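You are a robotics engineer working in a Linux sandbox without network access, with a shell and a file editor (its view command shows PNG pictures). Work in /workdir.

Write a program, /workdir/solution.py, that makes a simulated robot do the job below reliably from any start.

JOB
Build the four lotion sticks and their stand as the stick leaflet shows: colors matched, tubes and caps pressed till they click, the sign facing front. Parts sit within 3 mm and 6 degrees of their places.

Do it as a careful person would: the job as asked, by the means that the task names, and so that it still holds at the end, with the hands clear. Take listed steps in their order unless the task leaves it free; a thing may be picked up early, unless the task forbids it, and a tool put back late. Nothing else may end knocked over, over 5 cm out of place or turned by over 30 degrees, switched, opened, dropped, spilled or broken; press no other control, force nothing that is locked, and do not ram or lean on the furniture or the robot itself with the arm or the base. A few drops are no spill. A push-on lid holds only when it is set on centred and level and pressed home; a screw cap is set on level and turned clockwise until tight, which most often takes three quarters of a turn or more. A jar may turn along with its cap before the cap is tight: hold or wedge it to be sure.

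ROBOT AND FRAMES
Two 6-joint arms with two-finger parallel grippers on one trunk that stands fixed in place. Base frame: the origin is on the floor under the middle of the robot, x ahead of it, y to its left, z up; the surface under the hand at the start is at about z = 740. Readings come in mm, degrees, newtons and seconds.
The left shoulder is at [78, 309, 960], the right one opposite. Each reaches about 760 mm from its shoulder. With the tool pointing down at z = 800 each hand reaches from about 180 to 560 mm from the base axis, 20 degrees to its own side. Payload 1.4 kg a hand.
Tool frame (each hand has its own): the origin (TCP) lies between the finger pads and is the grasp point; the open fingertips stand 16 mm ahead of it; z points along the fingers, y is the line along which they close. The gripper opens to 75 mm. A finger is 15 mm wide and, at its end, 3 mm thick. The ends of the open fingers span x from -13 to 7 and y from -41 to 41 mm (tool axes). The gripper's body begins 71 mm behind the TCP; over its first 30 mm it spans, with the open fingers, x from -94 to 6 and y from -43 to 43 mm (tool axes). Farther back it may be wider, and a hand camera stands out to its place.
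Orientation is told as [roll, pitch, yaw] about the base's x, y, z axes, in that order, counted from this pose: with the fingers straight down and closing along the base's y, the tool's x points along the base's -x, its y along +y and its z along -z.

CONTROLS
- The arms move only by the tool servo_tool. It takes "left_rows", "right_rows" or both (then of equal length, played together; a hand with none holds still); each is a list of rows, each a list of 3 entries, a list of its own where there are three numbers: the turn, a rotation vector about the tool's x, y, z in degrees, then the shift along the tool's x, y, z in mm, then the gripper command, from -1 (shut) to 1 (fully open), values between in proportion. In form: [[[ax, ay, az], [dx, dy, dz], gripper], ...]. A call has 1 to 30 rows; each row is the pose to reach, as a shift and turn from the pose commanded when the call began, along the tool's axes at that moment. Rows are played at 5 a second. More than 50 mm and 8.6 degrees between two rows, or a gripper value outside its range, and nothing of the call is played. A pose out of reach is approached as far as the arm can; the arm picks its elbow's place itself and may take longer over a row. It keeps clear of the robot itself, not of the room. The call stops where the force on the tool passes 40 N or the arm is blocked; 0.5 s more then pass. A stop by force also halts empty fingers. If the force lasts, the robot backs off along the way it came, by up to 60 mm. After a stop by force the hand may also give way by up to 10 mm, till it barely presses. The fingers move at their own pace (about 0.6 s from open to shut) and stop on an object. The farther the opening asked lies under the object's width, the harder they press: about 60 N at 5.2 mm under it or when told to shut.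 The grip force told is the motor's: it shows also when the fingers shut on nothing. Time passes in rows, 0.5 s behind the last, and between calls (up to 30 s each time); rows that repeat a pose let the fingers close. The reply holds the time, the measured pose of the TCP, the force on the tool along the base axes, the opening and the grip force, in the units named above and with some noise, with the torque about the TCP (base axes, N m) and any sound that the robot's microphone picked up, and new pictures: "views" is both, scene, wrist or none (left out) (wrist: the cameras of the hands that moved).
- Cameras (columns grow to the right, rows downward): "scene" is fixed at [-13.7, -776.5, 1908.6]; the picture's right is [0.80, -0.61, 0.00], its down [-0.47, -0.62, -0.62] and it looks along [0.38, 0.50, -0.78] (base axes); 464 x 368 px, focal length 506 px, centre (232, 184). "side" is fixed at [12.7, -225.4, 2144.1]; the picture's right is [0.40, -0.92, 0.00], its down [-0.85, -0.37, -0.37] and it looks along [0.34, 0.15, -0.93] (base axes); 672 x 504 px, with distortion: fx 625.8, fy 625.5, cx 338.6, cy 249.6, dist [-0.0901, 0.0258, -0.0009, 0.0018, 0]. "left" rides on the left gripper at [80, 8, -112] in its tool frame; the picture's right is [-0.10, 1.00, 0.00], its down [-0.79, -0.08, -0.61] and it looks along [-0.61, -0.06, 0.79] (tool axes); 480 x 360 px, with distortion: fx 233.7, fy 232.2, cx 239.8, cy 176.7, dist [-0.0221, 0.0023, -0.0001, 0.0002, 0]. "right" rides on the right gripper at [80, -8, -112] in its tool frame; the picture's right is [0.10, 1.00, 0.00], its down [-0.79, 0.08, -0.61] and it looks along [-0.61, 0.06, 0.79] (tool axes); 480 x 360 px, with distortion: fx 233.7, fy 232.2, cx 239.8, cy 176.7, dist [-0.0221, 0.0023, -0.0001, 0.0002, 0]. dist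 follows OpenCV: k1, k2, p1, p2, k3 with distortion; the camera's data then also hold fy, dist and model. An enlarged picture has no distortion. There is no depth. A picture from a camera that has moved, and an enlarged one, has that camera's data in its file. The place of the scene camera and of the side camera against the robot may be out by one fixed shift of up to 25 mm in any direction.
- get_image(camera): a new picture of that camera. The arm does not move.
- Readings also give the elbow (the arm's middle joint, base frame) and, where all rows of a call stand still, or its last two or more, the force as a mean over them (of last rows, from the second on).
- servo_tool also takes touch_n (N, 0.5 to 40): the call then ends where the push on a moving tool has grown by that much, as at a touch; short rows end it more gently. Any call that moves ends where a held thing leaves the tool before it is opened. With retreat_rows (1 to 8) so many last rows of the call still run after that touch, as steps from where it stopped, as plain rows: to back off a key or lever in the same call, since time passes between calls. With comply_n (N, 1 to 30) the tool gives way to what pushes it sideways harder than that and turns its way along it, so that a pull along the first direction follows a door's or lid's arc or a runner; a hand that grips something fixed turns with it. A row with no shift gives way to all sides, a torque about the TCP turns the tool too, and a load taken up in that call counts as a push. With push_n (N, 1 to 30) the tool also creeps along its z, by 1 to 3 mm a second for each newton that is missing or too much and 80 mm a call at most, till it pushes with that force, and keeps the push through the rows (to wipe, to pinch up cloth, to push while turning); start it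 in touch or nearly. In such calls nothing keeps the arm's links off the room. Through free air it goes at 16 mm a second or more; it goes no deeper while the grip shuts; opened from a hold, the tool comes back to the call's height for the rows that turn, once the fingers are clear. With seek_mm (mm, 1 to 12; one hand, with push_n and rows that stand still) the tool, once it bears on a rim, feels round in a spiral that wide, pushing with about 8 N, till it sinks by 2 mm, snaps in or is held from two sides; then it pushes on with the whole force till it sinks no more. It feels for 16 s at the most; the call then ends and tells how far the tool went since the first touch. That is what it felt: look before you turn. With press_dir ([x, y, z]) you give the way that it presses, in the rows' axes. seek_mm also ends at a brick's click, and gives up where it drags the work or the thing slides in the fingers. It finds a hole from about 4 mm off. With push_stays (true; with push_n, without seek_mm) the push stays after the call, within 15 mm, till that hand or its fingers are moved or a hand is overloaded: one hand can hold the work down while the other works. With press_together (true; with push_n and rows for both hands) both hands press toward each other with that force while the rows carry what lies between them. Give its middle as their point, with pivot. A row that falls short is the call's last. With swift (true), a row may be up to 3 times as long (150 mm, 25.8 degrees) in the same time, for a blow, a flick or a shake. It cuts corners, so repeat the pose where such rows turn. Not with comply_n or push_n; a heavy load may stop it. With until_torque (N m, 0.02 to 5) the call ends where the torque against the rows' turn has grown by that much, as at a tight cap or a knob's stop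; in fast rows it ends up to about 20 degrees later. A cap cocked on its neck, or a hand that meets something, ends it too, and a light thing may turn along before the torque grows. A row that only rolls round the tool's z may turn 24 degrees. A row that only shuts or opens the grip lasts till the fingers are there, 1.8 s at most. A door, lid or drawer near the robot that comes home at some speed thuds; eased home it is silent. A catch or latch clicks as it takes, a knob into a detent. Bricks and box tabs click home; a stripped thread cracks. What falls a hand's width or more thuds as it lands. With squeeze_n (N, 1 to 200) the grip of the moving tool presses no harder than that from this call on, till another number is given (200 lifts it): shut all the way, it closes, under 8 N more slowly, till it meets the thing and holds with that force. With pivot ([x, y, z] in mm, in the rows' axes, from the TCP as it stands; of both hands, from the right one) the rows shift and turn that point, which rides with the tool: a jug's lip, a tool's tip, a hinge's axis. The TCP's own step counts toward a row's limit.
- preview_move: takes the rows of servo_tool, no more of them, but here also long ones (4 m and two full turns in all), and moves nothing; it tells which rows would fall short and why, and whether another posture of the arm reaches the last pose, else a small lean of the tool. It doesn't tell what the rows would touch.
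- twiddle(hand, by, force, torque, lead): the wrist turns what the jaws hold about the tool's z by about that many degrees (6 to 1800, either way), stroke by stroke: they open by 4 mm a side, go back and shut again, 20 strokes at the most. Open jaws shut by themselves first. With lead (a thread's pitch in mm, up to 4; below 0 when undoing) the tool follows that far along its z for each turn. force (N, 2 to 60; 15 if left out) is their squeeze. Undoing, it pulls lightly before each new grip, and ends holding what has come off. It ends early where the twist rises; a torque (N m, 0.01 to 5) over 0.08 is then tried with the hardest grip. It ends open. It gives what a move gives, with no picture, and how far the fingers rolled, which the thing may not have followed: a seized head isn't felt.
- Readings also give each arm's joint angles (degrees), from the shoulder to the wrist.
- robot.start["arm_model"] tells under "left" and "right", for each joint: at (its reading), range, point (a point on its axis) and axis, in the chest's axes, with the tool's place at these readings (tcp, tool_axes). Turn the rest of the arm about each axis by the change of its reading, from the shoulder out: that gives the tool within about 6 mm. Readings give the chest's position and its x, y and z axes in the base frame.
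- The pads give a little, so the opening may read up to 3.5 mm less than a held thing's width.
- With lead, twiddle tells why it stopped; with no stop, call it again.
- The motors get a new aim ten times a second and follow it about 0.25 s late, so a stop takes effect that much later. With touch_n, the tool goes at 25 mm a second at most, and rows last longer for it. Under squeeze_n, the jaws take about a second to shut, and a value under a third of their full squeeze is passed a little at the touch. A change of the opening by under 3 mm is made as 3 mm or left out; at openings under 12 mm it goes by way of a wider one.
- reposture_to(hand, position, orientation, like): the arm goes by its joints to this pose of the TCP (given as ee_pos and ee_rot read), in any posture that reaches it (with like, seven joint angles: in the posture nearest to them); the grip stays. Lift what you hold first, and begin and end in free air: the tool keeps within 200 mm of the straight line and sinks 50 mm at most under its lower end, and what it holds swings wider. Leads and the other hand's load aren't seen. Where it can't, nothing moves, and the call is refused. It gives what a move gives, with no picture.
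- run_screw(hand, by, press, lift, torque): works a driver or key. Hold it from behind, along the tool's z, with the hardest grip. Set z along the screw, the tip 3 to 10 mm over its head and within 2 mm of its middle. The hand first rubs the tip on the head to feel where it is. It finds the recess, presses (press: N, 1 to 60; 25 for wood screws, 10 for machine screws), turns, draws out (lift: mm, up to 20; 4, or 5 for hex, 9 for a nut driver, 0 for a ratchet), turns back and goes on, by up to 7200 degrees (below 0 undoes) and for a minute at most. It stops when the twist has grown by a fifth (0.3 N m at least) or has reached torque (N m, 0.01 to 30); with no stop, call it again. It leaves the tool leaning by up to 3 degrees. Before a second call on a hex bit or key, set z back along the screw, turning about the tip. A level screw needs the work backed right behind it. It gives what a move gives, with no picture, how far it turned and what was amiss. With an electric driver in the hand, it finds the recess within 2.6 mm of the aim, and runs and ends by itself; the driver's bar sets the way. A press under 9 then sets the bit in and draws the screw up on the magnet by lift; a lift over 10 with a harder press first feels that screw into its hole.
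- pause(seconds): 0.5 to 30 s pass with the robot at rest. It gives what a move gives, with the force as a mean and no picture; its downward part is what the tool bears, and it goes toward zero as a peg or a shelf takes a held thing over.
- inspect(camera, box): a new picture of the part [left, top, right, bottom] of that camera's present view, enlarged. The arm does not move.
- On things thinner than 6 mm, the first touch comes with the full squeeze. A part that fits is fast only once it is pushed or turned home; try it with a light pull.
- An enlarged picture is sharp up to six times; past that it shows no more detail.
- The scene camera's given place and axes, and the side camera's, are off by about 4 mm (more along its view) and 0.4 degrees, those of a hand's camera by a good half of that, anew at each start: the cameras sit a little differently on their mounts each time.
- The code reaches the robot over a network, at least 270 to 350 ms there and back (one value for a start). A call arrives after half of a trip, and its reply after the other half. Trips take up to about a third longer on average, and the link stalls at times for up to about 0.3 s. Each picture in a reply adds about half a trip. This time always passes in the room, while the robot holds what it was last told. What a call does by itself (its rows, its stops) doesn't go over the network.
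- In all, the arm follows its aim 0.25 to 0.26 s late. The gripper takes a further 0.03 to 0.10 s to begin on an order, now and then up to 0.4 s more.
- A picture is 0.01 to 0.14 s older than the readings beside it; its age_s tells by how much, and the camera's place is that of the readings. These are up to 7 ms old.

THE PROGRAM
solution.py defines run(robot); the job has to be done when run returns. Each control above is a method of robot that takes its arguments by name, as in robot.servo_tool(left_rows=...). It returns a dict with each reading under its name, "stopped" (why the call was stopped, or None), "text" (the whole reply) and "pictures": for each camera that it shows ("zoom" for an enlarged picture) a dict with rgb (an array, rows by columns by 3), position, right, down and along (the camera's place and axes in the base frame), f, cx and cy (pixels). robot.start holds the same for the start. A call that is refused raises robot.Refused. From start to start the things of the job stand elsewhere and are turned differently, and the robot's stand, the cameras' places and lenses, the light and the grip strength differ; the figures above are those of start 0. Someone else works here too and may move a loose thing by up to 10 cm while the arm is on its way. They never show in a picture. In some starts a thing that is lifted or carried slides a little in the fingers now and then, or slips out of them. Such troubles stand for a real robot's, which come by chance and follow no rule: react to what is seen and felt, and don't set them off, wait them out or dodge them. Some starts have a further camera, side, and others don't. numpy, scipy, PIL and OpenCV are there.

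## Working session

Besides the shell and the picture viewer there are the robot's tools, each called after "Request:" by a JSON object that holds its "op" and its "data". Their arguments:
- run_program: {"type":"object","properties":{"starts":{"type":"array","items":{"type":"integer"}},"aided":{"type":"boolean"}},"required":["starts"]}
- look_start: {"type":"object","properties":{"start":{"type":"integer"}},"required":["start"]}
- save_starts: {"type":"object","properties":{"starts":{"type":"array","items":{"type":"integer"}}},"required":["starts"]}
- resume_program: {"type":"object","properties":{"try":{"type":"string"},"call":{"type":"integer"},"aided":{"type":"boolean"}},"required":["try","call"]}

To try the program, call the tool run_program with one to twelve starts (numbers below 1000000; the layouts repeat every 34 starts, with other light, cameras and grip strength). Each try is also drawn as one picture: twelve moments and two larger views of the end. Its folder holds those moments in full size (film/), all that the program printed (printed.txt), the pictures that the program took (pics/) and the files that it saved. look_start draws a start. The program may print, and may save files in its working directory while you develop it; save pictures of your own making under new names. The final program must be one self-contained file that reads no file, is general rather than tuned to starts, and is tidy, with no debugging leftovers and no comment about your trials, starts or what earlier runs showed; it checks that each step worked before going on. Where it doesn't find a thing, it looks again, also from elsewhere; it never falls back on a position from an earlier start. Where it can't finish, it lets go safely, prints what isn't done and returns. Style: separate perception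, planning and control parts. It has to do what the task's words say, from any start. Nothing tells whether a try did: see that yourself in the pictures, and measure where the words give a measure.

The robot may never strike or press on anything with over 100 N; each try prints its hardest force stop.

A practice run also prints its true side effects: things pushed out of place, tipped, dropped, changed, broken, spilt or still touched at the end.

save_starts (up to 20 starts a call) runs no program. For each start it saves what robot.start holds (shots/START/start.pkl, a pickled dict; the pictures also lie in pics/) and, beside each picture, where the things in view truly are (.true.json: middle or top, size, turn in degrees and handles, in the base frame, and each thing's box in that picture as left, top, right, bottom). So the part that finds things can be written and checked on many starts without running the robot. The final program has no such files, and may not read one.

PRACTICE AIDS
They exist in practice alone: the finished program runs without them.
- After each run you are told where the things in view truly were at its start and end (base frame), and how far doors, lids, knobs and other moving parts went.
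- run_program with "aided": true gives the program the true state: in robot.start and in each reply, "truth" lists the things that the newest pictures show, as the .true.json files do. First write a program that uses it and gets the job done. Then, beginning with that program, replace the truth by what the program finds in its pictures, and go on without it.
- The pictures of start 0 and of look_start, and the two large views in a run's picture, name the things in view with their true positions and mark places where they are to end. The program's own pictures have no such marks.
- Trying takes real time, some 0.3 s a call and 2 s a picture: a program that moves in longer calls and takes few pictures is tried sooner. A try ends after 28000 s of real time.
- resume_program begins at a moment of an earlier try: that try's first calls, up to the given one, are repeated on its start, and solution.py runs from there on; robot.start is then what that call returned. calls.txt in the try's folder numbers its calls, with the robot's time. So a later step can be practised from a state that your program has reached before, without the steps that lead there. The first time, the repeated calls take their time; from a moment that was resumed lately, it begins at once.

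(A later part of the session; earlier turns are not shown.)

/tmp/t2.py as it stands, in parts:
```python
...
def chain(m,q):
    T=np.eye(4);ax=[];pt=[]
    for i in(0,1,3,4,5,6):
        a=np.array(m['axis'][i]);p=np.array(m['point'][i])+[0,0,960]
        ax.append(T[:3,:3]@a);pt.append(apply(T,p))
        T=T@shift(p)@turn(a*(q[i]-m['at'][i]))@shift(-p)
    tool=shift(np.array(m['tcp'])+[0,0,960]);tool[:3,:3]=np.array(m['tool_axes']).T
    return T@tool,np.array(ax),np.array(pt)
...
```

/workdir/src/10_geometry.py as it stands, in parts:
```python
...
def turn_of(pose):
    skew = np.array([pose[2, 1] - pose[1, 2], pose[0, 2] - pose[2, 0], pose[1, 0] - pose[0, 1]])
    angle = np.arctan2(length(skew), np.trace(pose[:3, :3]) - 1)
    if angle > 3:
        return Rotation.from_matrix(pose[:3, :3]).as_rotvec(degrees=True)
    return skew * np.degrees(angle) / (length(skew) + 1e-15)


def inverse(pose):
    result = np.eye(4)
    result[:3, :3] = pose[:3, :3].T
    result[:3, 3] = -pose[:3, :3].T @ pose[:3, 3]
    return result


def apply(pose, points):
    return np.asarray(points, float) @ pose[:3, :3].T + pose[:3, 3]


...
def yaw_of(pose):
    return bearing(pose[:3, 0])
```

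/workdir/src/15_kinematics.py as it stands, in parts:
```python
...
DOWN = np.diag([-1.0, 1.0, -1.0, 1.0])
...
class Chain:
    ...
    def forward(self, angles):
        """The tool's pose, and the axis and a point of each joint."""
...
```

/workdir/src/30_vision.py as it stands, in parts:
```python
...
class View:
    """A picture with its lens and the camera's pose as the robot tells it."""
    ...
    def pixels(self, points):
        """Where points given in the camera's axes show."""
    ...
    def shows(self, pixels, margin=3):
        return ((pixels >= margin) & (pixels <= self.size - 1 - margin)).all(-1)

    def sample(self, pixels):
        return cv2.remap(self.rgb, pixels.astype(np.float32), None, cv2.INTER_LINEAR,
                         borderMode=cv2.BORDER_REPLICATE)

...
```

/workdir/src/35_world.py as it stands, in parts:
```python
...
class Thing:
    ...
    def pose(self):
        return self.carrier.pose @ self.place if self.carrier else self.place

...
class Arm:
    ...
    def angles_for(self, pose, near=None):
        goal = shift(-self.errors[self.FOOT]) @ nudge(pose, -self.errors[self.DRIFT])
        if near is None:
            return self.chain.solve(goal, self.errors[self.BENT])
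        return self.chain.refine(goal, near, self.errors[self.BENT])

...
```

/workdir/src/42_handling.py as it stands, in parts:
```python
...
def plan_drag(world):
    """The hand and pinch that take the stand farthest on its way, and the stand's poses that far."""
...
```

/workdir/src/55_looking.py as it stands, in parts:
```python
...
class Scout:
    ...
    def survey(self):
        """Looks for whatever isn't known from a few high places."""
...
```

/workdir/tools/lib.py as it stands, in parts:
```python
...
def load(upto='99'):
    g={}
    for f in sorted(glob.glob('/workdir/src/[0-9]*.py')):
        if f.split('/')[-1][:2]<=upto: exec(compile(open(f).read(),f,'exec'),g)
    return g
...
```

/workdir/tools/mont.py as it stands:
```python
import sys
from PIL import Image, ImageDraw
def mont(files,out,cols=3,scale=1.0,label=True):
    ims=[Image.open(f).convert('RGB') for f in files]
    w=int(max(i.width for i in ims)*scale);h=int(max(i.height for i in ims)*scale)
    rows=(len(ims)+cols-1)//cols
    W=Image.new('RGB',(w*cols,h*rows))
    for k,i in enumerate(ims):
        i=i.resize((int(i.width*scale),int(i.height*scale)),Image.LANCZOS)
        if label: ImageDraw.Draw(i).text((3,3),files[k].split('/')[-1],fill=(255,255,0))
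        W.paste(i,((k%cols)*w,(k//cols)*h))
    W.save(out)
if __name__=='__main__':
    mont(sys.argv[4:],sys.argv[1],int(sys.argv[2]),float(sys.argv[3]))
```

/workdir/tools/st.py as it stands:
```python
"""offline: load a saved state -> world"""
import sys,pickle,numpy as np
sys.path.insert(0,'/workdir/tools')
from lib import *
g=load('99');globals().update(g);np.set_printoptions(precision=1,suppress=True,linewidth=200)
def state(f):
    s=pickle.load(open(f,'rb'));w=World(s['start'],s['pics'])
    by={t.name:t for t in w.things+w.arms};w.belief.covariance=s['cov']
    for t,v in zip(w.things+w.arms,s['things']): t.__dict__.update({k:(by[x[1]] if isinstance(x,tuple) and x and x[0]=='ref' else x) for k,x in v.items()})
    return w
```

```bash
cd /workdir && grep -n -i -B8 -A6 "force on\|passed\|blocked" runs/030_start17/dev.txt | cut -c1-240 | head -50
```

```text
151-[62 72s]   R n=1 [0.6 0.7 1.5] err [1.1 0.2 0.6] at [ 472.6 -153.5  781.6] F [-1.4 -0.7 -1.8] w 52.1 0.1 
152-[63 74s]   R n=1 [-1.1 -0.2 -0.6] err [-1.5 -0.7  0.4] at [ 470.  -154.4  781.4] F [ 4.2  1.5 -0.7] w 52.1 0.1 
153-[64 75s]   R n=3 [0. 0. 0.] push_n=2 err [ 0.7 -0.3 -0.8] at [ 470.7 -154.7  780.6] F [-0.1  0.5 -0.3] w 52.1 0.0 
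154-[65 77s]   R n=2 [0. 0. 0.] squeeze_n=200 err [0.9 0.  0.2] at [ 471.6 -154.7  780.8] F [-4.  -2.5 -0.7] w 27.0 54.3 
155-[66 78s]   R n=5 [-30.5   8.2  -0.3] push_n=2 err [18.8  2.  -0. ] at [ 459.8 -144.1  780.6] F [7.8 0.9 1.9] w 27.6 54.5 
156-[67 81s]   R n=8 [-78.8  -3.   -0.5] push_n=2 err [-1.7  7.6  2.4] at [ 379.3 -138.5  783.3] F [ 6.8  2.4 -0.3] w 27.0 54.9 
157-[68 83s]   R n=7 [-58.1  -8.4  -3. ] push_n=2 err [6.8 4.6 2.7] at [ 327.9 -141.6  783.4] F [6.7 1.  0.4] w 26.7 54.8 
158-[69 86s]   R n=8 [-69.4 -17.4  -3.3] push_n=2 err [-16.5  -6.1   5.2] at [ 241.7 -164.   786.2] F [-0.3 -0.8 -1.5] w 26.7 54.8 
159:[70 87s]   R n=6 [-17.1  40.7  -5.2] push_n=2 err [ 13.3 -35.2   6.8] at [ 237.8 -158.4  787.8] F [-0.9 -1.1  2.9] w 0.0 40.8 stopped in row 4 (right hand): the force on the tool passed its limit at 63 N (the reading stops so far: 1, th
160-[71 89s]   R n=5 [0. 0. 0.] push_n=1 comply_n=1 err [0.2 0.1 0.1] at [ 238.  -158.3  787.9] F [-1.8 -0.9  5.6] w 0.0 40.6  stops so far: 1, the hardest at 63 N
161-[72 92s]   R n=2 [0. 0. 0.] err [0.1 0.1 0.3] at [ 238.1 -158.2  788.2] F [-0.6 -0.1 -0.4] w 44.6 0.1  stops so far: 1, the hardest at 63 N
162-[73 94s]   R n=5 [-0.  -0.  59.3] err [-0.1 -1.3 -1.2] at [ 238.  -159.4  847. ] F [-0.7 -0.2 -0.8] w 44.6 0.2  stops so far: 1, the hardest at 63 N
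163-[74 94s]   fit86 Sta:0.22 oDia:0.00 gTub:0.00 (3) seen 0.62 [-5.6  2.7  0.3 -0.3  0.1 -0.1] [10.4 -3.9  0.1  0.1 -0.   0.9]
164-[74 94s]   fit87 Sta:0.22 (1) seen 0.62 [-5.6  2.7  0.3 -0.3  0.1 -0.1] [10.4 -3.9  0.1  0.1 -0.   0.9]
165-[74 94s]   fit88 Sta:0.94 oDia:0.00 gTub:0.00 (3) seen 0.64 [-2.5  3.5 -2.9 -0.2 -0.3  0.1] [ 4.9 -9.5  0.5  0.1  0.1 -9.6]
--
811-[546 799s]   fit325 gCap:0.85 Sta:0.97 gTub:0.73 pCap:0.65 (8) seen 0.67 [ 0.1  0.2 -0.  -0.  -0.   0. ] [ 0.1  0.2 -0.2 -0.2 -0.3  0. ]
812-[546 799s]   fit326 gCap:0.85 Sta:0.97 gTub:0.72 pCap:0.65 (7) seen 0.67 [ 0.   0.2 -0.  -0.  -0.   0. ] [ 0.1  0.2 -0.2 -0.2 -0.3  0. ]
813-[546 799s] come green cap 11 [-2.2 -0.1 41.3] [-0.6  0.1  0. ] grasp [ 3.4 -0.1 24.7] F [ 0.8  0.8 -2.3] lean 0.6
814-[547 802s]   R n=2 [  2.2  -0.1 -12.3] err [-0.8 -1.9  2.1] at [297.5  13.  881.3] F [-0.3 -0.1  1.1] w 30.7 33.0  stops so far: 1, the hardest at 63 N
815-[548 802s]   fit327 gCap:0.82 Sta:0.97 gTub:0.73 pCap:0.63 (8) seen 0.67 [-0.7  1.3  0.4  0.  -0.   0.2] [-1.   1.4  0.4 -0.2 -0.2  0.2]
816-[548 802s]   fit328 gCap:0.82 Sta:0.97 gTub:0.73 pCap:0.63 (7) seen 0.67 [-0.8  1.3  0.4  0.  -0.   0.2] [-1.   1.4  0.5 -0.2 -0.2  0.2]
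817-[548 802s] come green cap 11 [-1.9 -0.6 31.6] [-0.2 -0.2 -0. ] grasp [ 3.5 -0.1 24.6] F [-0.3 -0.1  1.1] lean 0.8
818-[549 805s]   R n=3 [  2.    0.5 -11.6] err [ 1.5 -0.6 -0.6] at [300.   14.3 869.6] F [-1.4 -2.2  0.4] w 30.7 33.1  stops so far: 1, the hardest at 63 N
819:[551 809s]   L n=13 [-109.5 -265.7  -48.2] err [ 5.5  6.5 76.9] at [ 190.4   92.8 1029.7] F [-1.1 -0.4 -2.8] w 75.0 0.1 stopped in row 12 (left hand): the arm was blocked; the commanded pose is now the measured the left forearm leant on
820:[553 810s]   L n=4 [  9.   31.  -21.9] err [ -4.5 -22.3  16. ] at [ 194.6  101.6 1023.9] F [ 3.5 -1.   1.9] w 75.0 0.0 stopped in row 3 (left hand): the arm was blocked (forearm on something outside); the comm the left forearm leant on 
821-[555 813s]   L n=4 [-24.7 -47.4 -71.2] err [ 1.4 -0.2 -0. ] at [172.4  53.9 952.8] F [ 0.2  2.8 -1.7] w 75.0 0.1  the left forearm leant on something, up to 7 N stops so far: 3, the hardest at 63 N
822-[556 813s]   fit329 Sta:0.88 gDia:0.50 oDia:0.60 gTub:0.74 (8) seen 0.51 [ 0.1  0.   0.2  0.4 -0.1 -0.2] [-0.7  0.3  0.6 -0.1  0.   0. ]
823-[556 813s]   fit330 Sta:0.88 gDia:0.50 oDia:0.61 gTub:0.74 (7) seen 0.51 [ 0.   0.1  0.2  0.4 -0.1 -0.2] [-0.7  0.3  0.6 -0.1  0.   0. ]
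824-[557 813s]   fit331 gCap:0.88 Sta:0.98 gTub:0.72 pCap:0.77 (8) seen 0.58 [-0.  -0.3 -0.1 -0.   0.   0. ] [ 0.1 -0.4 -0.1 -0.1 -0.2 -0.1]
825-[557 813s]   fit332 gCap:0.88 Sta:0.98 gTub:0.72 pCap:0.77 (6) seen 0.58 [ 0.  -0.3 -0.1 -0.   0.   0. ] [ 0.1 -0.4 -0.1 -0.1 -0.2 -0.1]
826-[558 813s]   fit333 gCap:0.82 Sta:0.97 gTub:0.76 pCap:0.71 (8) seen 0.67 [ 0.3 -0.1 -0.2  0.  -0.   0.1] [ 0.2  0.1 -0.1 -0.1 -0.1  0.1]
```

```bash
cd /workdir && grep -h "leant\|blocked" runs/02[3-9]_*/dev.txt runs/030_*/dev.txt | grep -v "fit" | cut -c1-330 | head -20; grep -l "leant\|blocked" runs/02[3-9]_*/dev.txt runs/030_*/dev.txt; ls runs/030_start17/film; sed -n '551p;553p' runs/030_start17/calls.txt | cut -c1-300;  awk '$1==551||$1==553||$1==555||$1==549||$1==69||$1==70' runs/030_start17/moves.txt
```

```text
[494 752s]   L n=12 [-160.6 -258.7  -30.3] err [1.3 3.4 1.9] at [110.7  77.7 977.1] F [2.4 4.3 3.9] w 75.0 0.0  the left forearm leant on something, up to 23 N
[498 758s]   R n=8 [-1.  -0.4 -9.7] err [-0.1 -0.2 -0.6] at [276.7   9.5 863.1] F [-0.6  0.7  0.9] w 31.0 33.9  the left forearm leant on something, up to 10 N
[501 762s]   R n=4 [-0.  -0.  -5.3] err [ 0.2  0.6 -0.1] at [277.1  10.  857.7] F [-0.1 -0.7  1.8] w 31.0 33.3  the left forearm leant on something, up to 10 N
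[504 767s]   R n=7 [-0.   0.4  0. ] push_n=4 err [ 0.1  0.1 -7.1] at [277.3  10.3 850.8] F [1.8 2.2 6.7] w 31.0 34.0  the left forearm leant on something, up to 10 N
[505 770s]   R n=7 [-0.2  0.   0. ] push_n=10 err [ 0.3  0.8 -1. ] at [277.4  11.1 849.8] F [-1.7 -1.5 11.2] w 31.0 33.1  the left forearm leant on something, up to 10 N
[506 772s]   R n=7 [-0.3 -0.6  0. ] push_n=15 err [-0.1  0.3 -1. ] at [277.   10.8 848.8] F [ 0.1 -0.3 15.9] w 31.0 33.3  the left forearm leant on something, up to 10 N heard: snap
[507 774s]   R n=5 [0. 0. 0.] push_n=1 comply_n=1 err [0.9 0.  1.2] at [277.9  10.8 850. ] F [-1.4 -3.1  3.4] w 31.0 33.5  the left forearm leant on something, up to 11 N
[508 776s]   R n=2 [0. 0. 0.] squeeze_n=200 err [0.  0.3 0.5] at [277.9  11.1 850.5] F [0.  0.9 0.7] w 41.9 0.0  the left forearm leant on something, up to 11 N
[509 778s]   R n=4 [-8.  -9.4 43.2] err [-0.1 -1.1 -2.7] at [269.9   0.6 891.2] F [ 0.2 -1.6 -1.4] w 41.9 0.1  the left forearm leant on something, up to 11 N
[513 783s]   L n=12 [161.1 255.4  26.7] err [-1.6 -3.2 -3.9] at [288.3 347.2 995.6] F [-2.   0.7  0.3] w 75.0 0.0  the left forearm leant on something, up to 11 N
[551 809s]   L n=13 [-109.5 -265.7  -48.2] err [ 5.5  6.5 76.9] at [ 190.4   92.8 1029.7] F [-1.1 -0.4 -2.8] w 75.0 0.1 stopped in row 12 (left hand): the arm was blocked; the commanded pose is now the measured the left forearm leant on something, up to 18 N stops so far: 2, the hardest at 63 N stopped in row 12 (left hand): the
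[553 810s]   L n=4 [  9.   31.  -21.9] err [ -4.5 -22.3  16. ] at [ 194.6  101.6 1023.9] F [ 3.5 -1.   1.9] w 75.0 0.0 stopped in row 3 (left hand): the arm was blocked (forearm on something outside); the comm the left forearm leant on something, up to 21 N stops so far: 3, the hardest at 63 N stopped in row 3 (left hand): the a
[555 813s]   L n=4 [-24.7 -47.4 -71.2] err [ 1.4 -0.2 -0. ] at [172.4  53.9 952.8] F [ 0.2  2.8 -1.7] w 75.0 0.1  the left forearm leant on something, up to 7 N stops so far: 3, the hardest at 63 N
runs/026_start4/dev.txt
runs/030_start17/dev.txt
00_0s.png
01_45s.png
02_77s.png
03_131s.png
04_210s.png
05_290s.png
06_446s.png
07_582s.png
08_719s.png
09_887s.png
10_1035s.png
11_1263s.png
551 808.7 s servo_tool
553 810.4 s servo_tool
69 r 8 1 0 31.690 21.407 126.997 17.631 91.180 1.927 37.706 11.596 142.032 14.899 86.349 -22.008 38.102 10.272 141.937 19.805 85.616 -19.806
70 r 6 1 0 38.102 10.272 141.937 19.805 85.616 -19.806 49.690 11.314 142.269 16.783 83.196 -39.840 41.289 9.253 142.666 19.602 86.163 -26.005
549 r 3 0 1 52.252 25.555 94.800 44.149 91.792 6.791 51.942 26.583 96.055 41.768 91.428 6.529 51.680 26.764 95.922 41.765 91.322 6.527
551 l 13 0 0 -9.621 -1.775 100.361 75.912 89.471 -9.676 73.730 -36.086 145.781 26.281 118.771 27.189 71.724 -34.511 126.773 45.107 118.062 26.307
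553 l 4 0 0 71.724 -34.511 126.773 45.107 118.062 26.307 52.595 -35.326 127.864 48.486 91.749 1.940 66.700 -34.776 126.891 45.863 111.459 19.804
555 l 4 0 0 66.700 -34.776 126.891 45.863 111.459 19.804 84.579 -19.070 134.285 36.472 133.974 53.297 84.028 -19.305 134.470 35.873 133.396 52.393
```

View /workdir/runs/030_start17/film.png

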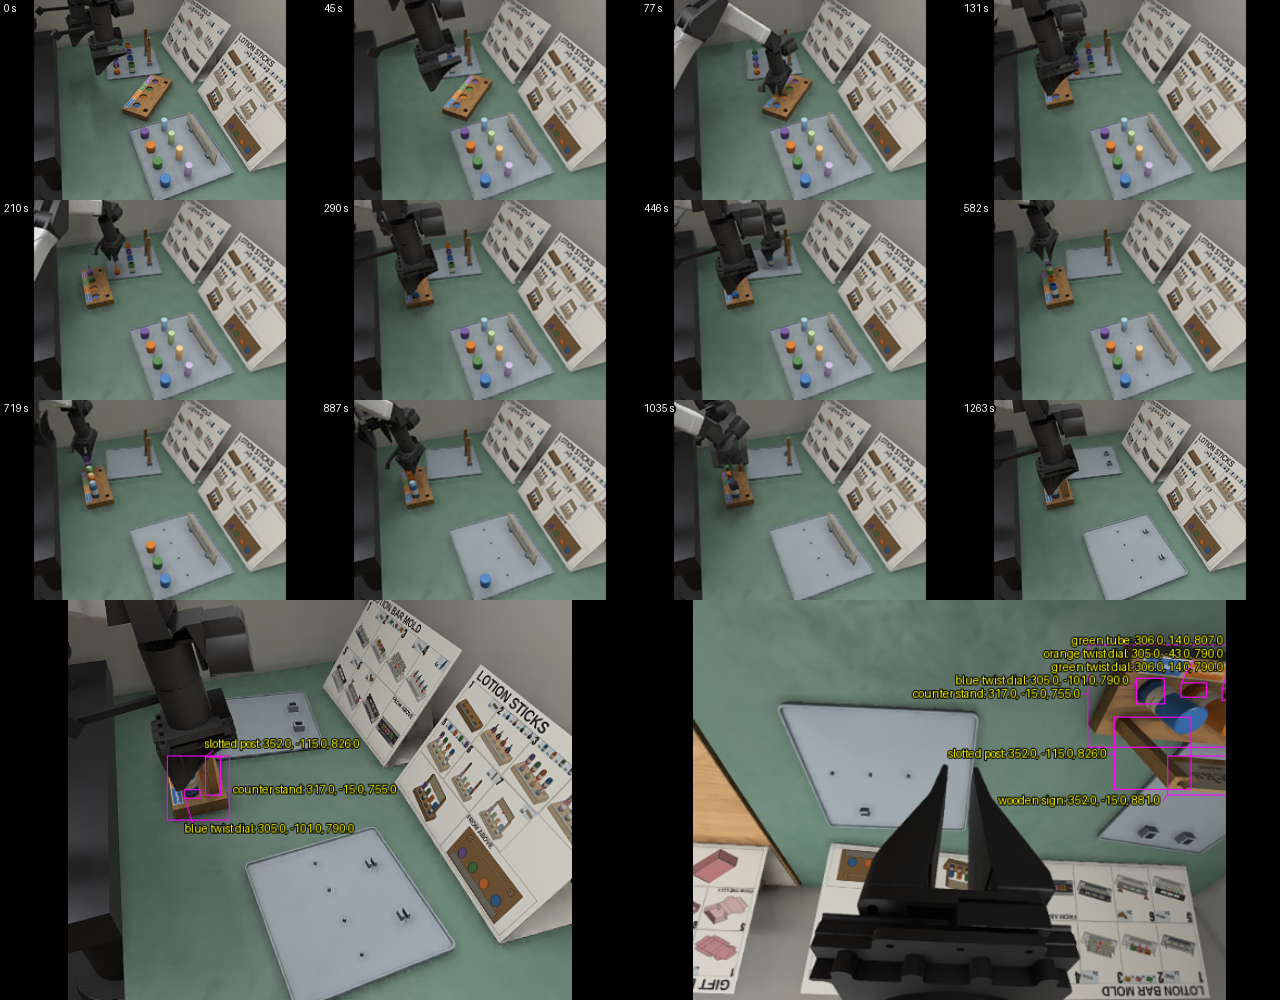

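```bash
cd /workdir && python3 tools/mont.py /tmp/m.png 2 1.5 shots/17/pics/000_scene.png shots/4/pics/000_scene.png; cat > /tmp/a6.py <<'E'
import sys;sys.path.insert(0,'/workdir/tools')
from st import *
w=state('/workdir/runs/030_start17/purple_cap.state');arm=w.arms[0]
for q in ([71.724,-34.511,126.773,45.107,118.062,26.307],[66.700,-34.776,126.891,45.863,111.459,19.804],[84.028,-19.305,134.470,35.873,133.396,52.393],[73.730,-36.086,145.781,26.281,118.771,27.189]):
    t,_,p=arm.chain.forward(np.array(q));print(t[:3,3],*p)
import glob
for l in open('/workdir/runs/026_start4/moves.txt'):
    if l.split()[0] in('494','513'):
        q=np.array(l.split()[5:],float).reshape(3,6);print(q);t,_,p=arm.chain.forward(q[2]);print(t[:3,3],*p)
# all reached elbow places
E=[]
for f in glob.glob('/workdir/runs/02[3-6]_*/moves.txt')+glob.glob('/workdir/runs/030_*/moves.txt'):
    for l in open(f):
        s=l.split();q=np.array(s[17:],float)
        if q[1]<-15: E.append((s[1],f.split('/')[3],s[0],q[:3],w.arms[s[1]=='r'].chain.forward(q)[2][2]))
for e in sorted(E,key=lambda e:e[3][1])[:25]: print(*e)
E
python3 /tmp/a6.py
```

```text
[ 194.5   87.  1031.9] [ 60.  299.9 919.1] [ 66.3 280.9 960. ] [  19.3  422.9 1177.6] [  96.8  188.2 1227.8] [ 121.8  113.  1200. ] [ 135.   125.8 1150.4]
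[ 199.    95.7 1026. ] [ 60.  299.9 919.1] [ 67.9 281.5 960. ] [   8.3  419.8 1176.9] [ 106.   192.9 1227.7] [ 137.3  120.5 1199.1] [ 146.2  132.3 1148.3]
[175.7  48.1 954.8] [ 60.  299.9 919.1] [ 62.1 280.  960. ] [  53.   366.8 1209.2] [  78.7  120.9 1159.2] [  86.1   50.9 1113.6] [ 107.9   75.4 1072. ]
[189.   80.5 955. ] [ 60.  299.9 919.1] [ 65.6 280.7 960. ] [  22.   429.9 1173.4] [  92.3  189.1 1147.2] [ 114.7  112.5 1121.4] [ 129.1  123.9 1071.7]
[[ -9.1  -2.2 101.9  79.   89.1  -9.8]
 [100.  -20.8 129.7  59.6 138.4  69.4]
 [ 99.6 -21.5 129.6  60.4 138.   68.7]]
[121.   84.5 971.8] [ 60.  299.9 919.1] [ 56.6 280.2 960. ] [  72.8  375.4 1205.7] [  30.6  127.5 1186.4] [  21.8   74.8 1121.7] [  53.4  104.  1090.7]
[[ 99.7 -21.5 129.7  60.4 138.1  68.7]
 [ -9.   -1.8 102.   78.4  89.1  -9.9]
 [ -8.8  -2.5 103.5  77.4  88.5  -9.6]]
[280.6 336.8 994.4] [ 60.  299.9 919.1] [ 79.8 302.9 960. ] [  68.4  301.2 1223.8] [ 317.4  339.5 1235.8] [ 358.4  345.9 1162.9] [ 320.5  339.1 1126.6]
l 023_start3 518 [ 46.2 -56.7 140.4] [ -78.9  444.5 1105.1]
r 023_start3 730 [ 38.7 -52.  145.9] [ -86.7 -417.7 1122.5]
r 023_start18 724 [ 76.5 -49.3 160.9] [  17.8 -475.1 1132.3]
r 023_start18 719 [ 77.1 -49.  145.6] [  19.9 -474.8 1133.1]
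r 023_start18 670 [ 76.8 -48.7 160.7] [  19.2 -473.6 1134.3]
r 023_start18 718 [ 76.8 -48.5 160.7] [  19.5 -473.2 1134.9]
l 024_start5 415 [ 80.9 -46.8 146.9] [  32.6  470.  1140.9]
l 024_start9 489 [ 83.6 -46.6 148. ] [  40.9  470.8 1141.3]
l 026_start10 561 [ 86.9 -44.3 143.1] [  51.   464.  1148.9]
l 024_start2 499 [ 79.5 -43.8 149. ] [  30.2  460.  1150.4]
r 024_start12 682 [ 70.5 -43.2 160.3] [   6.1 -451.7 1152.3]
l 024_start2 447 [ 75.5 -43.  127.9] [  20.   454.9 1153. ]
l 024_start12 492 [ 82.3 -42.2 147.5] [  38.8  455.7 1155.7]
r 024_start2 665 [ 74.7 -41.8 159.1] [  18.7 -450.5 1156.8]
r 024_start9 638 [ 71.2 -41.6 160.8] [  10.  -447.2 1157.3]
l 024_start0 596 [ 82.2 -41.2 147.5] [  39.   452.3 1158.7]
r 026_start10 713 [ 75.7 -40.8 159. ] [  22.4 -447.9 1159.8]
r 030_start15 710 [ 74.  -39.7 157.1] [  19.  -442.9 1163.1]
r 030_start19 686 [ 73.9 -39.  158.5] [  19.4 -440.4 1165.2]
l 024_start13 495 [ 75.6 -38.9 145.6] [  23.7  441.  1165.6]
r 026_start13 713 [ 65.8 -38.9 159.1] [   0.2 -432.9 1165.5]
r 026_start11 685 [ 69.3 -38.6 159.4] [   8.8 -435.4 1166.4]
l 024_start5 449 [ 78.9 -38.2 145.4] [  32.3  440.5 1167.5]
l 023_start3 557 [ 75.7 -38.2 146. ] [  24.5  438.7 1167.5]
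l 023_start18 497 [ 72.7 -37.9 147. ] [  17.7  435.4 1168.5]
```

View /tmp/m.png

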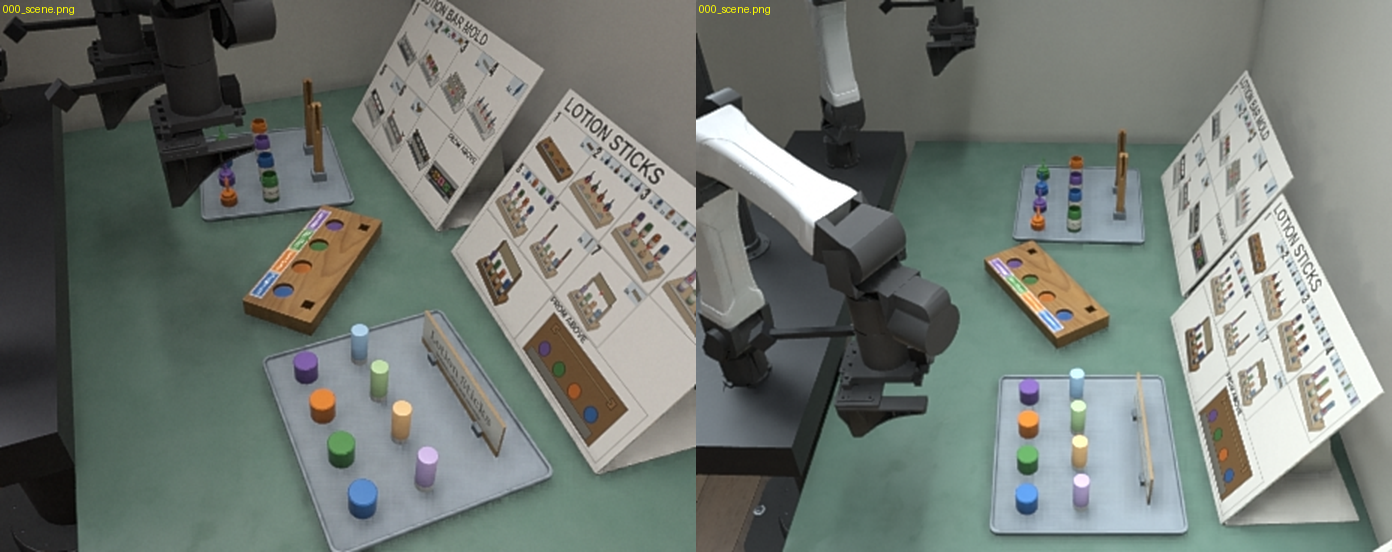

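```bash
cd /workdir && ls shots/*/pics/000_side.png | tr '\n' ' '; cat > /tmp/a7.py <<'E'
import sys,json,glob;sys.path.insert(0,'/workdir/tools')
from st import *
out=[]
for k in range(20):
    s=pickle.load(open(f'/workdir/shots/{k}/start.pkl','rb'))
    for n in ('scene','side'):
        if n not in s['pictures']: continue
        v=View(s['pictures'][n]);px=v.pixels(apply(inverse(v.pose),[(0,0,830),(0,0,1100),(0,0,1350),(100,100,1200)]))
        if v.shows(px).sum()>=3:
            im=np.ascontiguousarray((255*(s['pictures'][n]['rgb'][...,::-1]/255)**.6).astype(np.uint8))
            for p,c in zip(px,((0,0,255),(0,255,0),(255,0,0),(0,255,255))): cv2.circle(im,tuple(p.astype(int)),3,c,-1)
            cv2.imwrite(f'/tmp/h_{k}{n}.png',cv2.resize(im,(672,504)));print(k,n,v.pose[:3,3])
E
python3 /tmp/a7.py
```

```text
shots/0/pics/000_side.png shots/1/pics/000_side.png shots/10/pics/000_side.png shots/11/pics/000_side.png shots/12/pics/000_side.png shots/13/pics/000_side.png shots/14/pics/000_side.png shots/15/pics/000_side.png shots/16/pics/000_side.png shots/17/pics/000_side.png shots/18/pics/000_side.png shots/19/pics/000_side.png shots/2/pics/000_side.png shots/3/pics/000_side.png shots/4/pics/000_side.png shots/5/pics/000_side.png shots/6/pics/000_side.png shots/7/pics/000_side.png shots/8/pics/000_side.png shots/9/pics/000_side.png 0 scene [ -13.7 -776.5 1908.6]
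0 side [  12.7 -225.4 2144.1]
1 side [ 164.2   61.1 1813.7]
2 side [   69.2 -1255.9  1972.9]
3 scene [  96.8  426.6 1680.8]
3 side [ 172.2 -346.3 2134.6]
4 scene [  526.8 -1061.7  1665. ]
5 side [ 214.6 -171.6 1822.1]
12 side [  52.7  -76.3 2173.1]
13 side [ 224.3  147.1 1825.3]
15 scene [  448.2 -1078.   1757.6]
16 scene [  -48.4 -1178.9  2084.7]
16 side [ 224.   141.6 1839.7]
18 side [  84.  -123.7 2162.5]
19 side [ 171.1 -544.8 2093.4]
```

```bash
cd /workdir && python3 tools/mont.py /tmp/m.png 3 0.8 /tmp/h_0side.png /tmp/h_2side.png /tmp/h_12side.png /tmp/h_16scene.png /tmp/h_19side.png /tmp/h_15scene.png /tmp/h_3side.png /tmp/h_18side.png /tmp/h_5side.png
```

```text
(no output)
```

View /tmp/m.png

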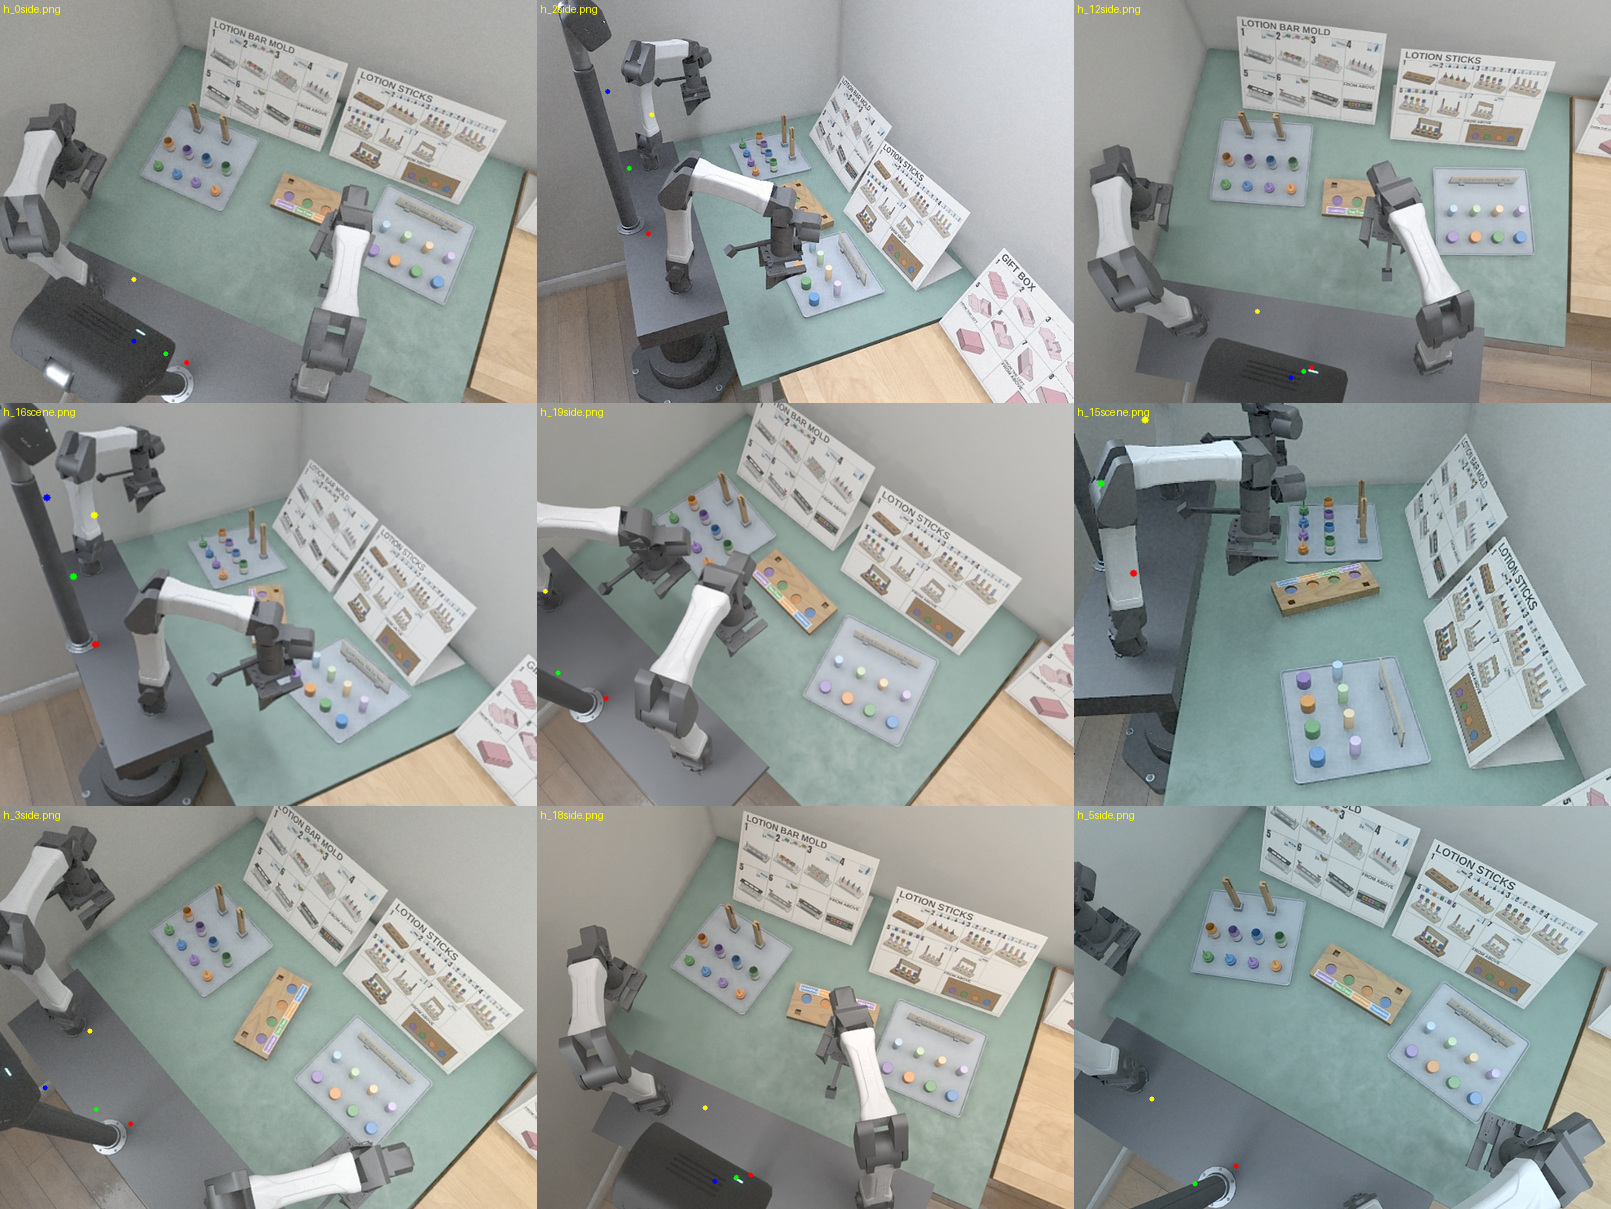

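```bash
cd /workdir && cat > /tmp/a8.py <<'E'
import sys,json,glob;sys.path.insert(0,'/workdir/tools')
from st import *
ims=[]
for k in range(20):
    s=pickle.load(open(f'/workdir/shots/{k}/start.pkl','rb'));o=[]
    for n in ('scene','side'):
        v=View(s['pictures'][n]);r=[]
        for x in (200,250,300,350):
            ys=np.arange(300,800,2.);P=np.stack([0*ys+x,ys,0*ys+740],1);px=v.pixels(apply(inverse(v.pose),P));c=v.sample(px[None])[0]
            g=np.log((c[:,1]+10)/(c[:,0]+10));ok=v.shows(px);mat=(g>g[ok].min()+0.14)&ok if ok.any() else ok
            r.append(int(ys[mat].max()) if mat.any() else 0)
        o.append(r)
    t=json.load(open(f'/workdir/shots/{k}/pics/000_side.true.json'))['things']
    print(k,o,[ (x['centre'][:2],x['yaw']) for x in t if x['name']=='blue twist dial'],s['left_ee_pos'],s['right_ee_pos'])
E
python3 /tmp/a8.py
```

```text
0 [[492, 490, 490, 716], [500, 502, 502, 504]] [([491.0, 290.0], -92.0)] [277.8, 438.8, 964.2] [356.0, -242.8, 966.4]
1 [[520, 526, 520, 524], [508, 508, 490, 496]] [([450.0, 213.0], -96.0)] [282.7, 434.0, 986.5] [237.1, -491.5, 966.8]
2 [[620, 616, 620, 616], [640, 636, 632, 636]] [([443.0, 384.0], -91.0)] [243.2, 486.1, 965.7] [275.2, -437.9, 964.1]
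3 [[472, 508, 548, 318], [558, 558, 560, 560]] [([443.0, 337.0], -94.0)] [250.1, 472.5, 1000.4] [268.4, -449.2, 991.5]
4 [[572, 570, 572, 572], [598, 600, 570, 574]] [([468.0, 365.0], -91.0)] [245.0, 479.0, 997.1] [276.3, -445.5, 965.6]
5 [[0, 0, 336, 374], [568, 568, 568, 568]] [([448.0, 304.0], -71.0)] [259.3, 463.3, 964.5] [260.9, -458.4, 1020.3]
6 [[0, 500, 500, 494], [506, 506, 498, 0]] [([484.0, 282.0], -85.0)] [305.3, 135.1, 967.2] [349.4, -184.8, 967.3]
7 [[0, 0, 0, 0], [460, 460, 460, 458]] [([426.0, 197.0], -85.0)] [272.5, 31.3, 967.2] [338.2, -247.9, 967.2]
8 [[494, 494, 494, 496], [502, 502, 502, 502]] [([444.0, 255.0], -86.0)] [279.8, 436.3, 965.1] [239.2, -484.5, 991.9]
9 [[598, 600, 600, 600], [570, 598, 594, 598]] [([449.0, 396.0], -101.0)] [239.8, 486.0, 1016.1] [279.8, -437.8, 965.1]
10 [[510, 478, 478, 532], [518, 518, 514, 0]] [([459.0, 269.0], -86.0)] [308.8, 127.8, 966.4] [350.3, -182.3, 966.4]
11 [[516, 404, 760, 376], [374, 510, 510, 510]] [([463.0, 283.0], -81.0)] [305.7, 138.1, 966.0] [298.5, -149.6, 1007.2]
12 [[510, 514, 512, 512], [506, 514, 514, 504]] [([482.0, 270.0], -86.0)] [275.3, 443.0, 964.7] [301.4, -143.2, 1015.2]
13 [[0, 612, 608, 610], [598, 604, 566, 522]] [([495.0, 353.0], -83.0)] [248.6, 476.0, 964.6] [272.0, -447.6, 965.3]
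14 [[472, 472, 474, 472], [0, 444, 444, 444]] [([490.0, 222.0], -96.0)] [268.7, 46.0, 966.6] [350.1, -248.9, 966.2]
15 [[528, 0, 0, 784], [530, 528, 526, 528]] [([427.0, 271.0], -92.0)] [308.1, 128.3, 995.6] [283.6, -176.7, 1003.5]
16 [[546, 548, 548, 550], [554, 558, 528, 532]] [([462.0, 326.0], -92.0)] [261.6, 459.0, 965.4] [261.7, -464.6, 993.8]
17 [[468, 462, 470, 0], [0, 0, 314, 0]] [([447.0, 199.0], -98.0)] [269.2, 47.9, 967.2] [330.5, -215.7, 990.6]
18 [[586, 588, 584, 0], [590, 600, 562, 566]] [([474.0, 397.0], -100.0)] [246.1, 483.9, 967.6] [321.4, -94.4, 967.3]
19 [[456, 456, 454, 456], [466, 466, 414, 0]] [([476.0, 241.0], -99.0)] [265.9, 61.3, 966.4] [284.7, -174.3, 1004.7]
```

```bash
cd /workdir && sed -n '159p;166,200p' runs/030_start17/dev.txt | cut -c1-420; cat > /tmp/a9.py <<'E'
import sys;sys.path.insert(0,'/workdir/tools')
from st import *
w=state('/workdir/runs/030_start17/survey.state');arm,pinch,path=plan_drag(w);print(arm.name,pinch[:3,3],turn_of(pinch@DOWN))
for p in path: print(p[:2,3],round(yaw_of(p)),(p@pinch)[:3,3],apply(p,w.stand.shape.skin)[:,0].min().round(),arm.angles_for(p@pinch))
E
python3 /tmp/a9.py; python3 tools/mont.py /tmp/m.png 2 1.2 runs/030_start17/fit/0088.jpg runs/030_start17/fit/0085.jpg
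```

```text
[70 87s]   R n=6 [-17.1  40.7  -5.2] push_n=2 err [ 13.3 -35.2   6.8] at [ 237.8 -158.4  787.8] F [-0.9 -1.1  2.9] w 0.0 40.8 stopped in row 4 (right hand): the force on the tool passed its limit at 63 N (the reading stops so far: 1, the hardest at 63 N stopped in row 4 (right hand): the force on the tool passed its limit at 63 N (the readings are from after the stop); the commanded pose is now the me
[74 94s]   fit89 Sta:0.94 (1) seen 0.64 [-2.5  3.5 -2.9 -0.2 -0.3  0.1] [ 4.9 -9.5  0.5  0.1  0.1 -9.6]
[74 94s] DRAGGED [ 291.7 -154.3  740.3] -122
[74 94s] SAVED stand after call 74
[76 97s]   R n=3 [ 29.2  38.1 -18.2] err [-0.6 -0.3 -0.1] at [ 264.8 -119.   825.7] F [-2.7 -2.9 -0.6] w 51.5 0.1  stops so far: 1, the hardest at 63 N
[77 97s]   fit90 Sta:0.98 oDia:0.85 gTub:0.00 pDia:0.61 (8) seen 0.55 [-0.5 -1.3 -0.5 -0.2 -0.1 -0.6] [ 0.3 -2.7 -0.2 -0.1  0.1 -0.5]
[77 97s]   fit91 Sta:0.98 oDia:0.85 pDia:0.61 (3) seen 0.55 [-0.5 -1.3 -0.5 -0.2 -0.1 -0.6] [ 0.3 -2.7 -0.2 -0.1  0.1 -0.5]
[78 100s]   R n=3 [  3.    3.4 -22.2] err [ 0.7 -1.   1. ] at [ 269.2 -117.8  803.8] F [-1.6 -0.9  1.5] w 51.5 0.1  stops so far: 1, the hardest at 63 N
[79 100s]   fit92 Sta:0.98 oDia:0.78 gTub:0.00 pDia:0.00 (8) seen 0.51 [-0.4  0.2 -0.2 -0.  -0.   0.1] [-0.  -0.  -0.  -0.   0.  -0.1]
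[79 100s]   fit93 Sta:0.98 oDia:0.78 (2) seen 0.51 [-0.4  0.2 -0.2 -0.  -0.   0.1] [-0.  -0.  -0.  -0.   0.  -0.1]
[80 102s]   R n=2 [  1.5   3.4 -16.4] err [ 0.3  1.7 -0.1] at [ 270.6 -112.4  787.1] F [ 0.  -0.8  2.2] w 51.5 0.1  stops so far: 1, the hardest at 63 N
[81 103s]   R n=1 [ 0.4 -0.8 -5.9] err [ 0.1  0.6 -0.3] at [ 271.1 -112.6  780.9] F [0.1 1.1 0.6] w 51.5 0.0  stops so far: 1, the hardest at 63 N
[82 104s]   R n=3 [0. 0. 0.] push_n=2 err [ 0.1 -0.6 -1.4] at [ 271.2 -113.2  779.5] F [-0.6 -0.7  1. ] w 51.5 0.1  stops so far: 1, the hardest at 63 N
[83 106s]   R n=2 [0. 0. 0.] squeeze_n=200 err [ 0.7 -0.2 -0.4] at [ 271.9 -113.4  779.1] F [-2.3 -2.7 -0.3] w 27.3 54.7  stops so far: 1, the hardest at 63 N
[84 108s]   R n=8 [-47.1  49.4   0.2] push_n=2 err [  4.2 -18.9   0.7] at [228.7 -82.7 780.3] F [ 3.  -3.4  6.5] w 27.9 54.8  stops so far: 1, the hardest at 63 N
[85 111s]   R n=8 [ 0.8 78.9 -1. ] push_n=2 err [-12.9   8.3   5.2] at [216.5   4.4 784.7] F [-1.7 -3.4 -3.1] w 27.3 54.8  stops so far: 1, the hardest at 63 N
[86 113s]   R n=4 [37.9  6.7 -5.3] push_n=2 err [-15.6  -0.4   3.5] at [238.8  10.7 783. ] F [-4.7 -4.6 -3.3] w 27.3 54.9  stops so far: 1, the hardest at 63 N
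[87 114s]   R n=2 [15.6  0.3 -3.7] push_n=2 err [-6.7  1.2  3.5] at [247.7  12.2 782.8] F [-5.3 -0.1  5.1] w 27.3 54.8  stops so far: 1, the hardest at 63 N
[88 115s]   R n=1 [ 6.8 -1.2 -3.5] push_n=2 err [-5.4  0.9  3. ] at [249.1  11.9 782.3] F [-5.1  2.6 10. ] w 27.3 55.0  stops so far: 1, the hardest at 63 N
[89 116s]   R n=1 [ 5.4 -0.9 -3. ] push_n=2 err [-5.1  0.9  2.8] at [249.4  11.9 782.1] F [-9.4 -3.3  9.3] w 27.3 54.8  stops so far: 1, the hardest at 63 N
[90 118s]   R n=1 [ 5.1 -0.9 -2.8] push_n=2 err [6.8 0.9 2.9] at [261.3  11.9 782.1] F [-6.7 -2.1  6. ] w 27.3 55.1  stops so far: 1, the hardest at 63 N
[91 119s]   R n=5 [0. 0. 0.] push_n=1 comply_n=1 err [13.1  2.7  2. ] at [274.5  14.6 784. ] F [-1.6  1.4 -2.5] w 27.3 55.1  stops so far: 1, the hardest at 63 N
[92 121s]   R n=2 [0. 0. 0.] err [7.7 4.1 1.2] at [282.2  18.7 785.1] F [ 0.   4.4 -1.8] w 44.6 1.4  stops so far: 1, the hardest at 63 N
[93 123s]   R n=5 [ 0.   0.1 59.7] err [4.2 2.  1.1] at [286.4  20.8 846.2] F [ 0.  -0.1 -1.9] w 44.3 0.0  stops so far: 1, the hardest at 63 N
[94 123s]   fit94 Sta:0.96 oDia:0.85 pDia:0.87 gTub:0.79 (8) seen 0.57 [-3.2 -1.7 -2.4 -0.5 -0.3  0.2] [ 8.5  0.5  0.2  0.  -0.1 -0.8]
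[94 123s] DRAGGED [312.3 -12.4 740.1] -90
[94 123s] SAVED stand after call 94
[94 123s] ===== purple dial left tilt 15 headings -30 -45
[96 128s]   R n=14 [   5.2 -369.   155.5] err [-0.  -0.2  2.6] at [ 289.8 -349.3 1004.9] F [ 1.6  0.3 -0.3] w 44.3 0.0  stops so far: 1, the hardest at 63 N
[98 131s]   L n=9 [ 133.  -214.7 -166. ] err [-1.9  0.   0.2] at [417.  146.4 830.7] F [-0.9  1.4  1.2] w 27.3 0.0  stops so far: 1, the hardest at 63 N
[99 131s]   fit95 pDia:0.74 oDia:0.83 (2) seen 1.00 [ 2.7  0.3 -0.8  0.4 -0.1  0.1] [-0.2 -0.1  0.2 -0.2  0.  -0.2]
[100 133s]   L n=3 [  3.3  -3.8 -21.1] err [ 0.3  0.6 -0.3] at [424.  143.7 808.4] F [-3.4  1.4  0.6] w 27.3 0.1  stops so far: 1, the hardest at 63 N
[101 133s]   fit96 pDia:0.77 oDia:0.85 bTub:0.66 (3) seen 1.00 [ 0.2  1.8 -0.4 -0.  -0.3 -0. ] [ 0.1 -0.   0.2 -0.1 -0.1  0.1]
[102 135s]   L n=2 [  2.5  -4.2 -15. ] err [1.3 0.3 1. ] at [428.6 141.3 794.3] F [-3.4  1.8  2.2] w 27.3 0.1  stops so far: 1, the hardest at 63 N
[103 136s]   L n=1 [ 0.2 -1.  -6.8] err [ 0.  -0.2  0.7] at [428.8 140.  788.2] F [0.9 0.9 1.9] w 27.3 0.1  stops so far: 1, the hardest at 63 N
[104 140s]   L n=2 [0. 0. 0.] squeeze_n=12 err [-0.3 -0.5 -0.7] at [428.4 139.5 787.5] F [-0.1  0.5  0.2] w 5.3 13.8  stops so far: 1, the hardest at 63 N
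right [ 32.3 -41.4  41. ] [ 18.8  -0.  179. ]
[ 521.3 -163. ] -141 [ 470.2 -151.   781. ] 386.0 [ 21.   45.7  85.8  36.7  87.1 -17.5]
[ 515. -165.] -147 [ 465.2 -148.2  781. ] 376.0 [ 21.4  45.   87.3  35.7  88.2 -11.7]
[ 505. -165.] -150 [ 456.3 -145.3  781. ] 365.0 [22.1 43.5 89.9 34.3 89.1 -7.7]
[ 490. -165.] -150 [ 441.3 -145.3  781. ] 350.0 [22.9 40.9 94.8 32.1 89.2 -7. ]
[ 475. -165.] -150 [ 426.3 -145.3  781. ] 335.0 [23.7 38.4 99.3 30.  89.4 -6.2]
[ 460. -165.] -150 [ 411.3 -145.3  781. ] 320.0 [ 24.6  36.  103.7  28.1  89.6  -5.3]
[ 445. -165.] -150 [ 396.3 -145.3  781. ] 305.0 [ 25.5  33.6 107.8  26.3  89.8  -4.4]
[ 430. -165.] -150 [ 381.3 -145.3  781. ] 290.0 [ 26.5  31.3 111.8  24.6  90.   -3.4]
[ 415. -165.] -150 [ 366.3 -145.3  781. ] 275.0 [ 27.6  29.1 115.7  23.   90.2  -2.4]
[ 400. -165.] -150 [ 351.3 -145.3  781. ] 260.0 [ 28.7  26.9 119.3  21.4  90.4  -1.3]
[ 385. -165.] -150 [ 336.3 -145.3  781. ] 245.0 [ 30.   24.8 122.9  20.   90.7  -0. ]
[ 370. -165.] -150 [ 321.3 -145.3  781. ] 230.0 [ 31.3  22.6 126.3  18.7  90.9   1.3]
[ 355. -165.] -147 [ 305.2 -148.2  781. ] 216.0 [ 32.5  20.2 130.2  17.3  90.5  -0.8]
[ 340. -165.] -140 [ 288.6 -154.1  781. ] 205.0 [ 33.5  17.3 134.5  15.9  89.3  -6.3]
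[ 325. -160.] -130 [ 272.5 -158.2  781. ] 199.0 [ 35.   14.7 138.3  15.1  87.6 -14.7]
[ 310. -150.] -120 [ 258.  -157.3  781. ] 197.0 [ 37.3  12.8 141.   14.8  86.1 -22.2]
[ 295. -135.] -110 [ 245.  -151.2  781. ] 199.0 [ 40.5  11.7 142.5  15.1  84.8 -28.9]
[ 280. -120.] -100 [ 233.6 -144.6  781. ] 203.0 [ 43.7  10.9 143.4  15.6  83.6 -35.7]
[ 270. -105.] -93 [ 226.8 -134.9  781. ] 208.0 [ 46.7  11.3 142.9  16.3  82.9 -39.4]
[265. -90.] -90 [ 223.6 -122.3  781. ] 210.0 [ 49.2  12.5 141.3  16.8  82.8 -40.2]
[265. -75.] -90 [ 223.6 -107.3  781. ] 210.0 [ 51.4  14.4 138.6  17.3  83.2 -38. ]
[265. -60.] -90 [223.6 -92.3 781. ] 210.0 [ 53.3  16.4 135.8  17.9  83.5 -36.1]
[265. -45.] -90 [223.6 -77.3 781. ] 210.0 [ 55.1  18.3 132.8  18.6  83.8 -34.3]
[270. -30.] -90 [228.6 -62.3 781. ] 215.0 [ 56.   20.8 129.   19.8  83.9 -33.4]
[280. -20.] -90 [238.6 -52.3 781. ] 225.0 [ 55.5  23.1 125.4  21.2  83.8 -33.9]
[295. -15.] -90 [253.6 -47.3 781. ] 240.0 [ 53.8  25.3 121.9  22.8  83.6 -35.6]
```

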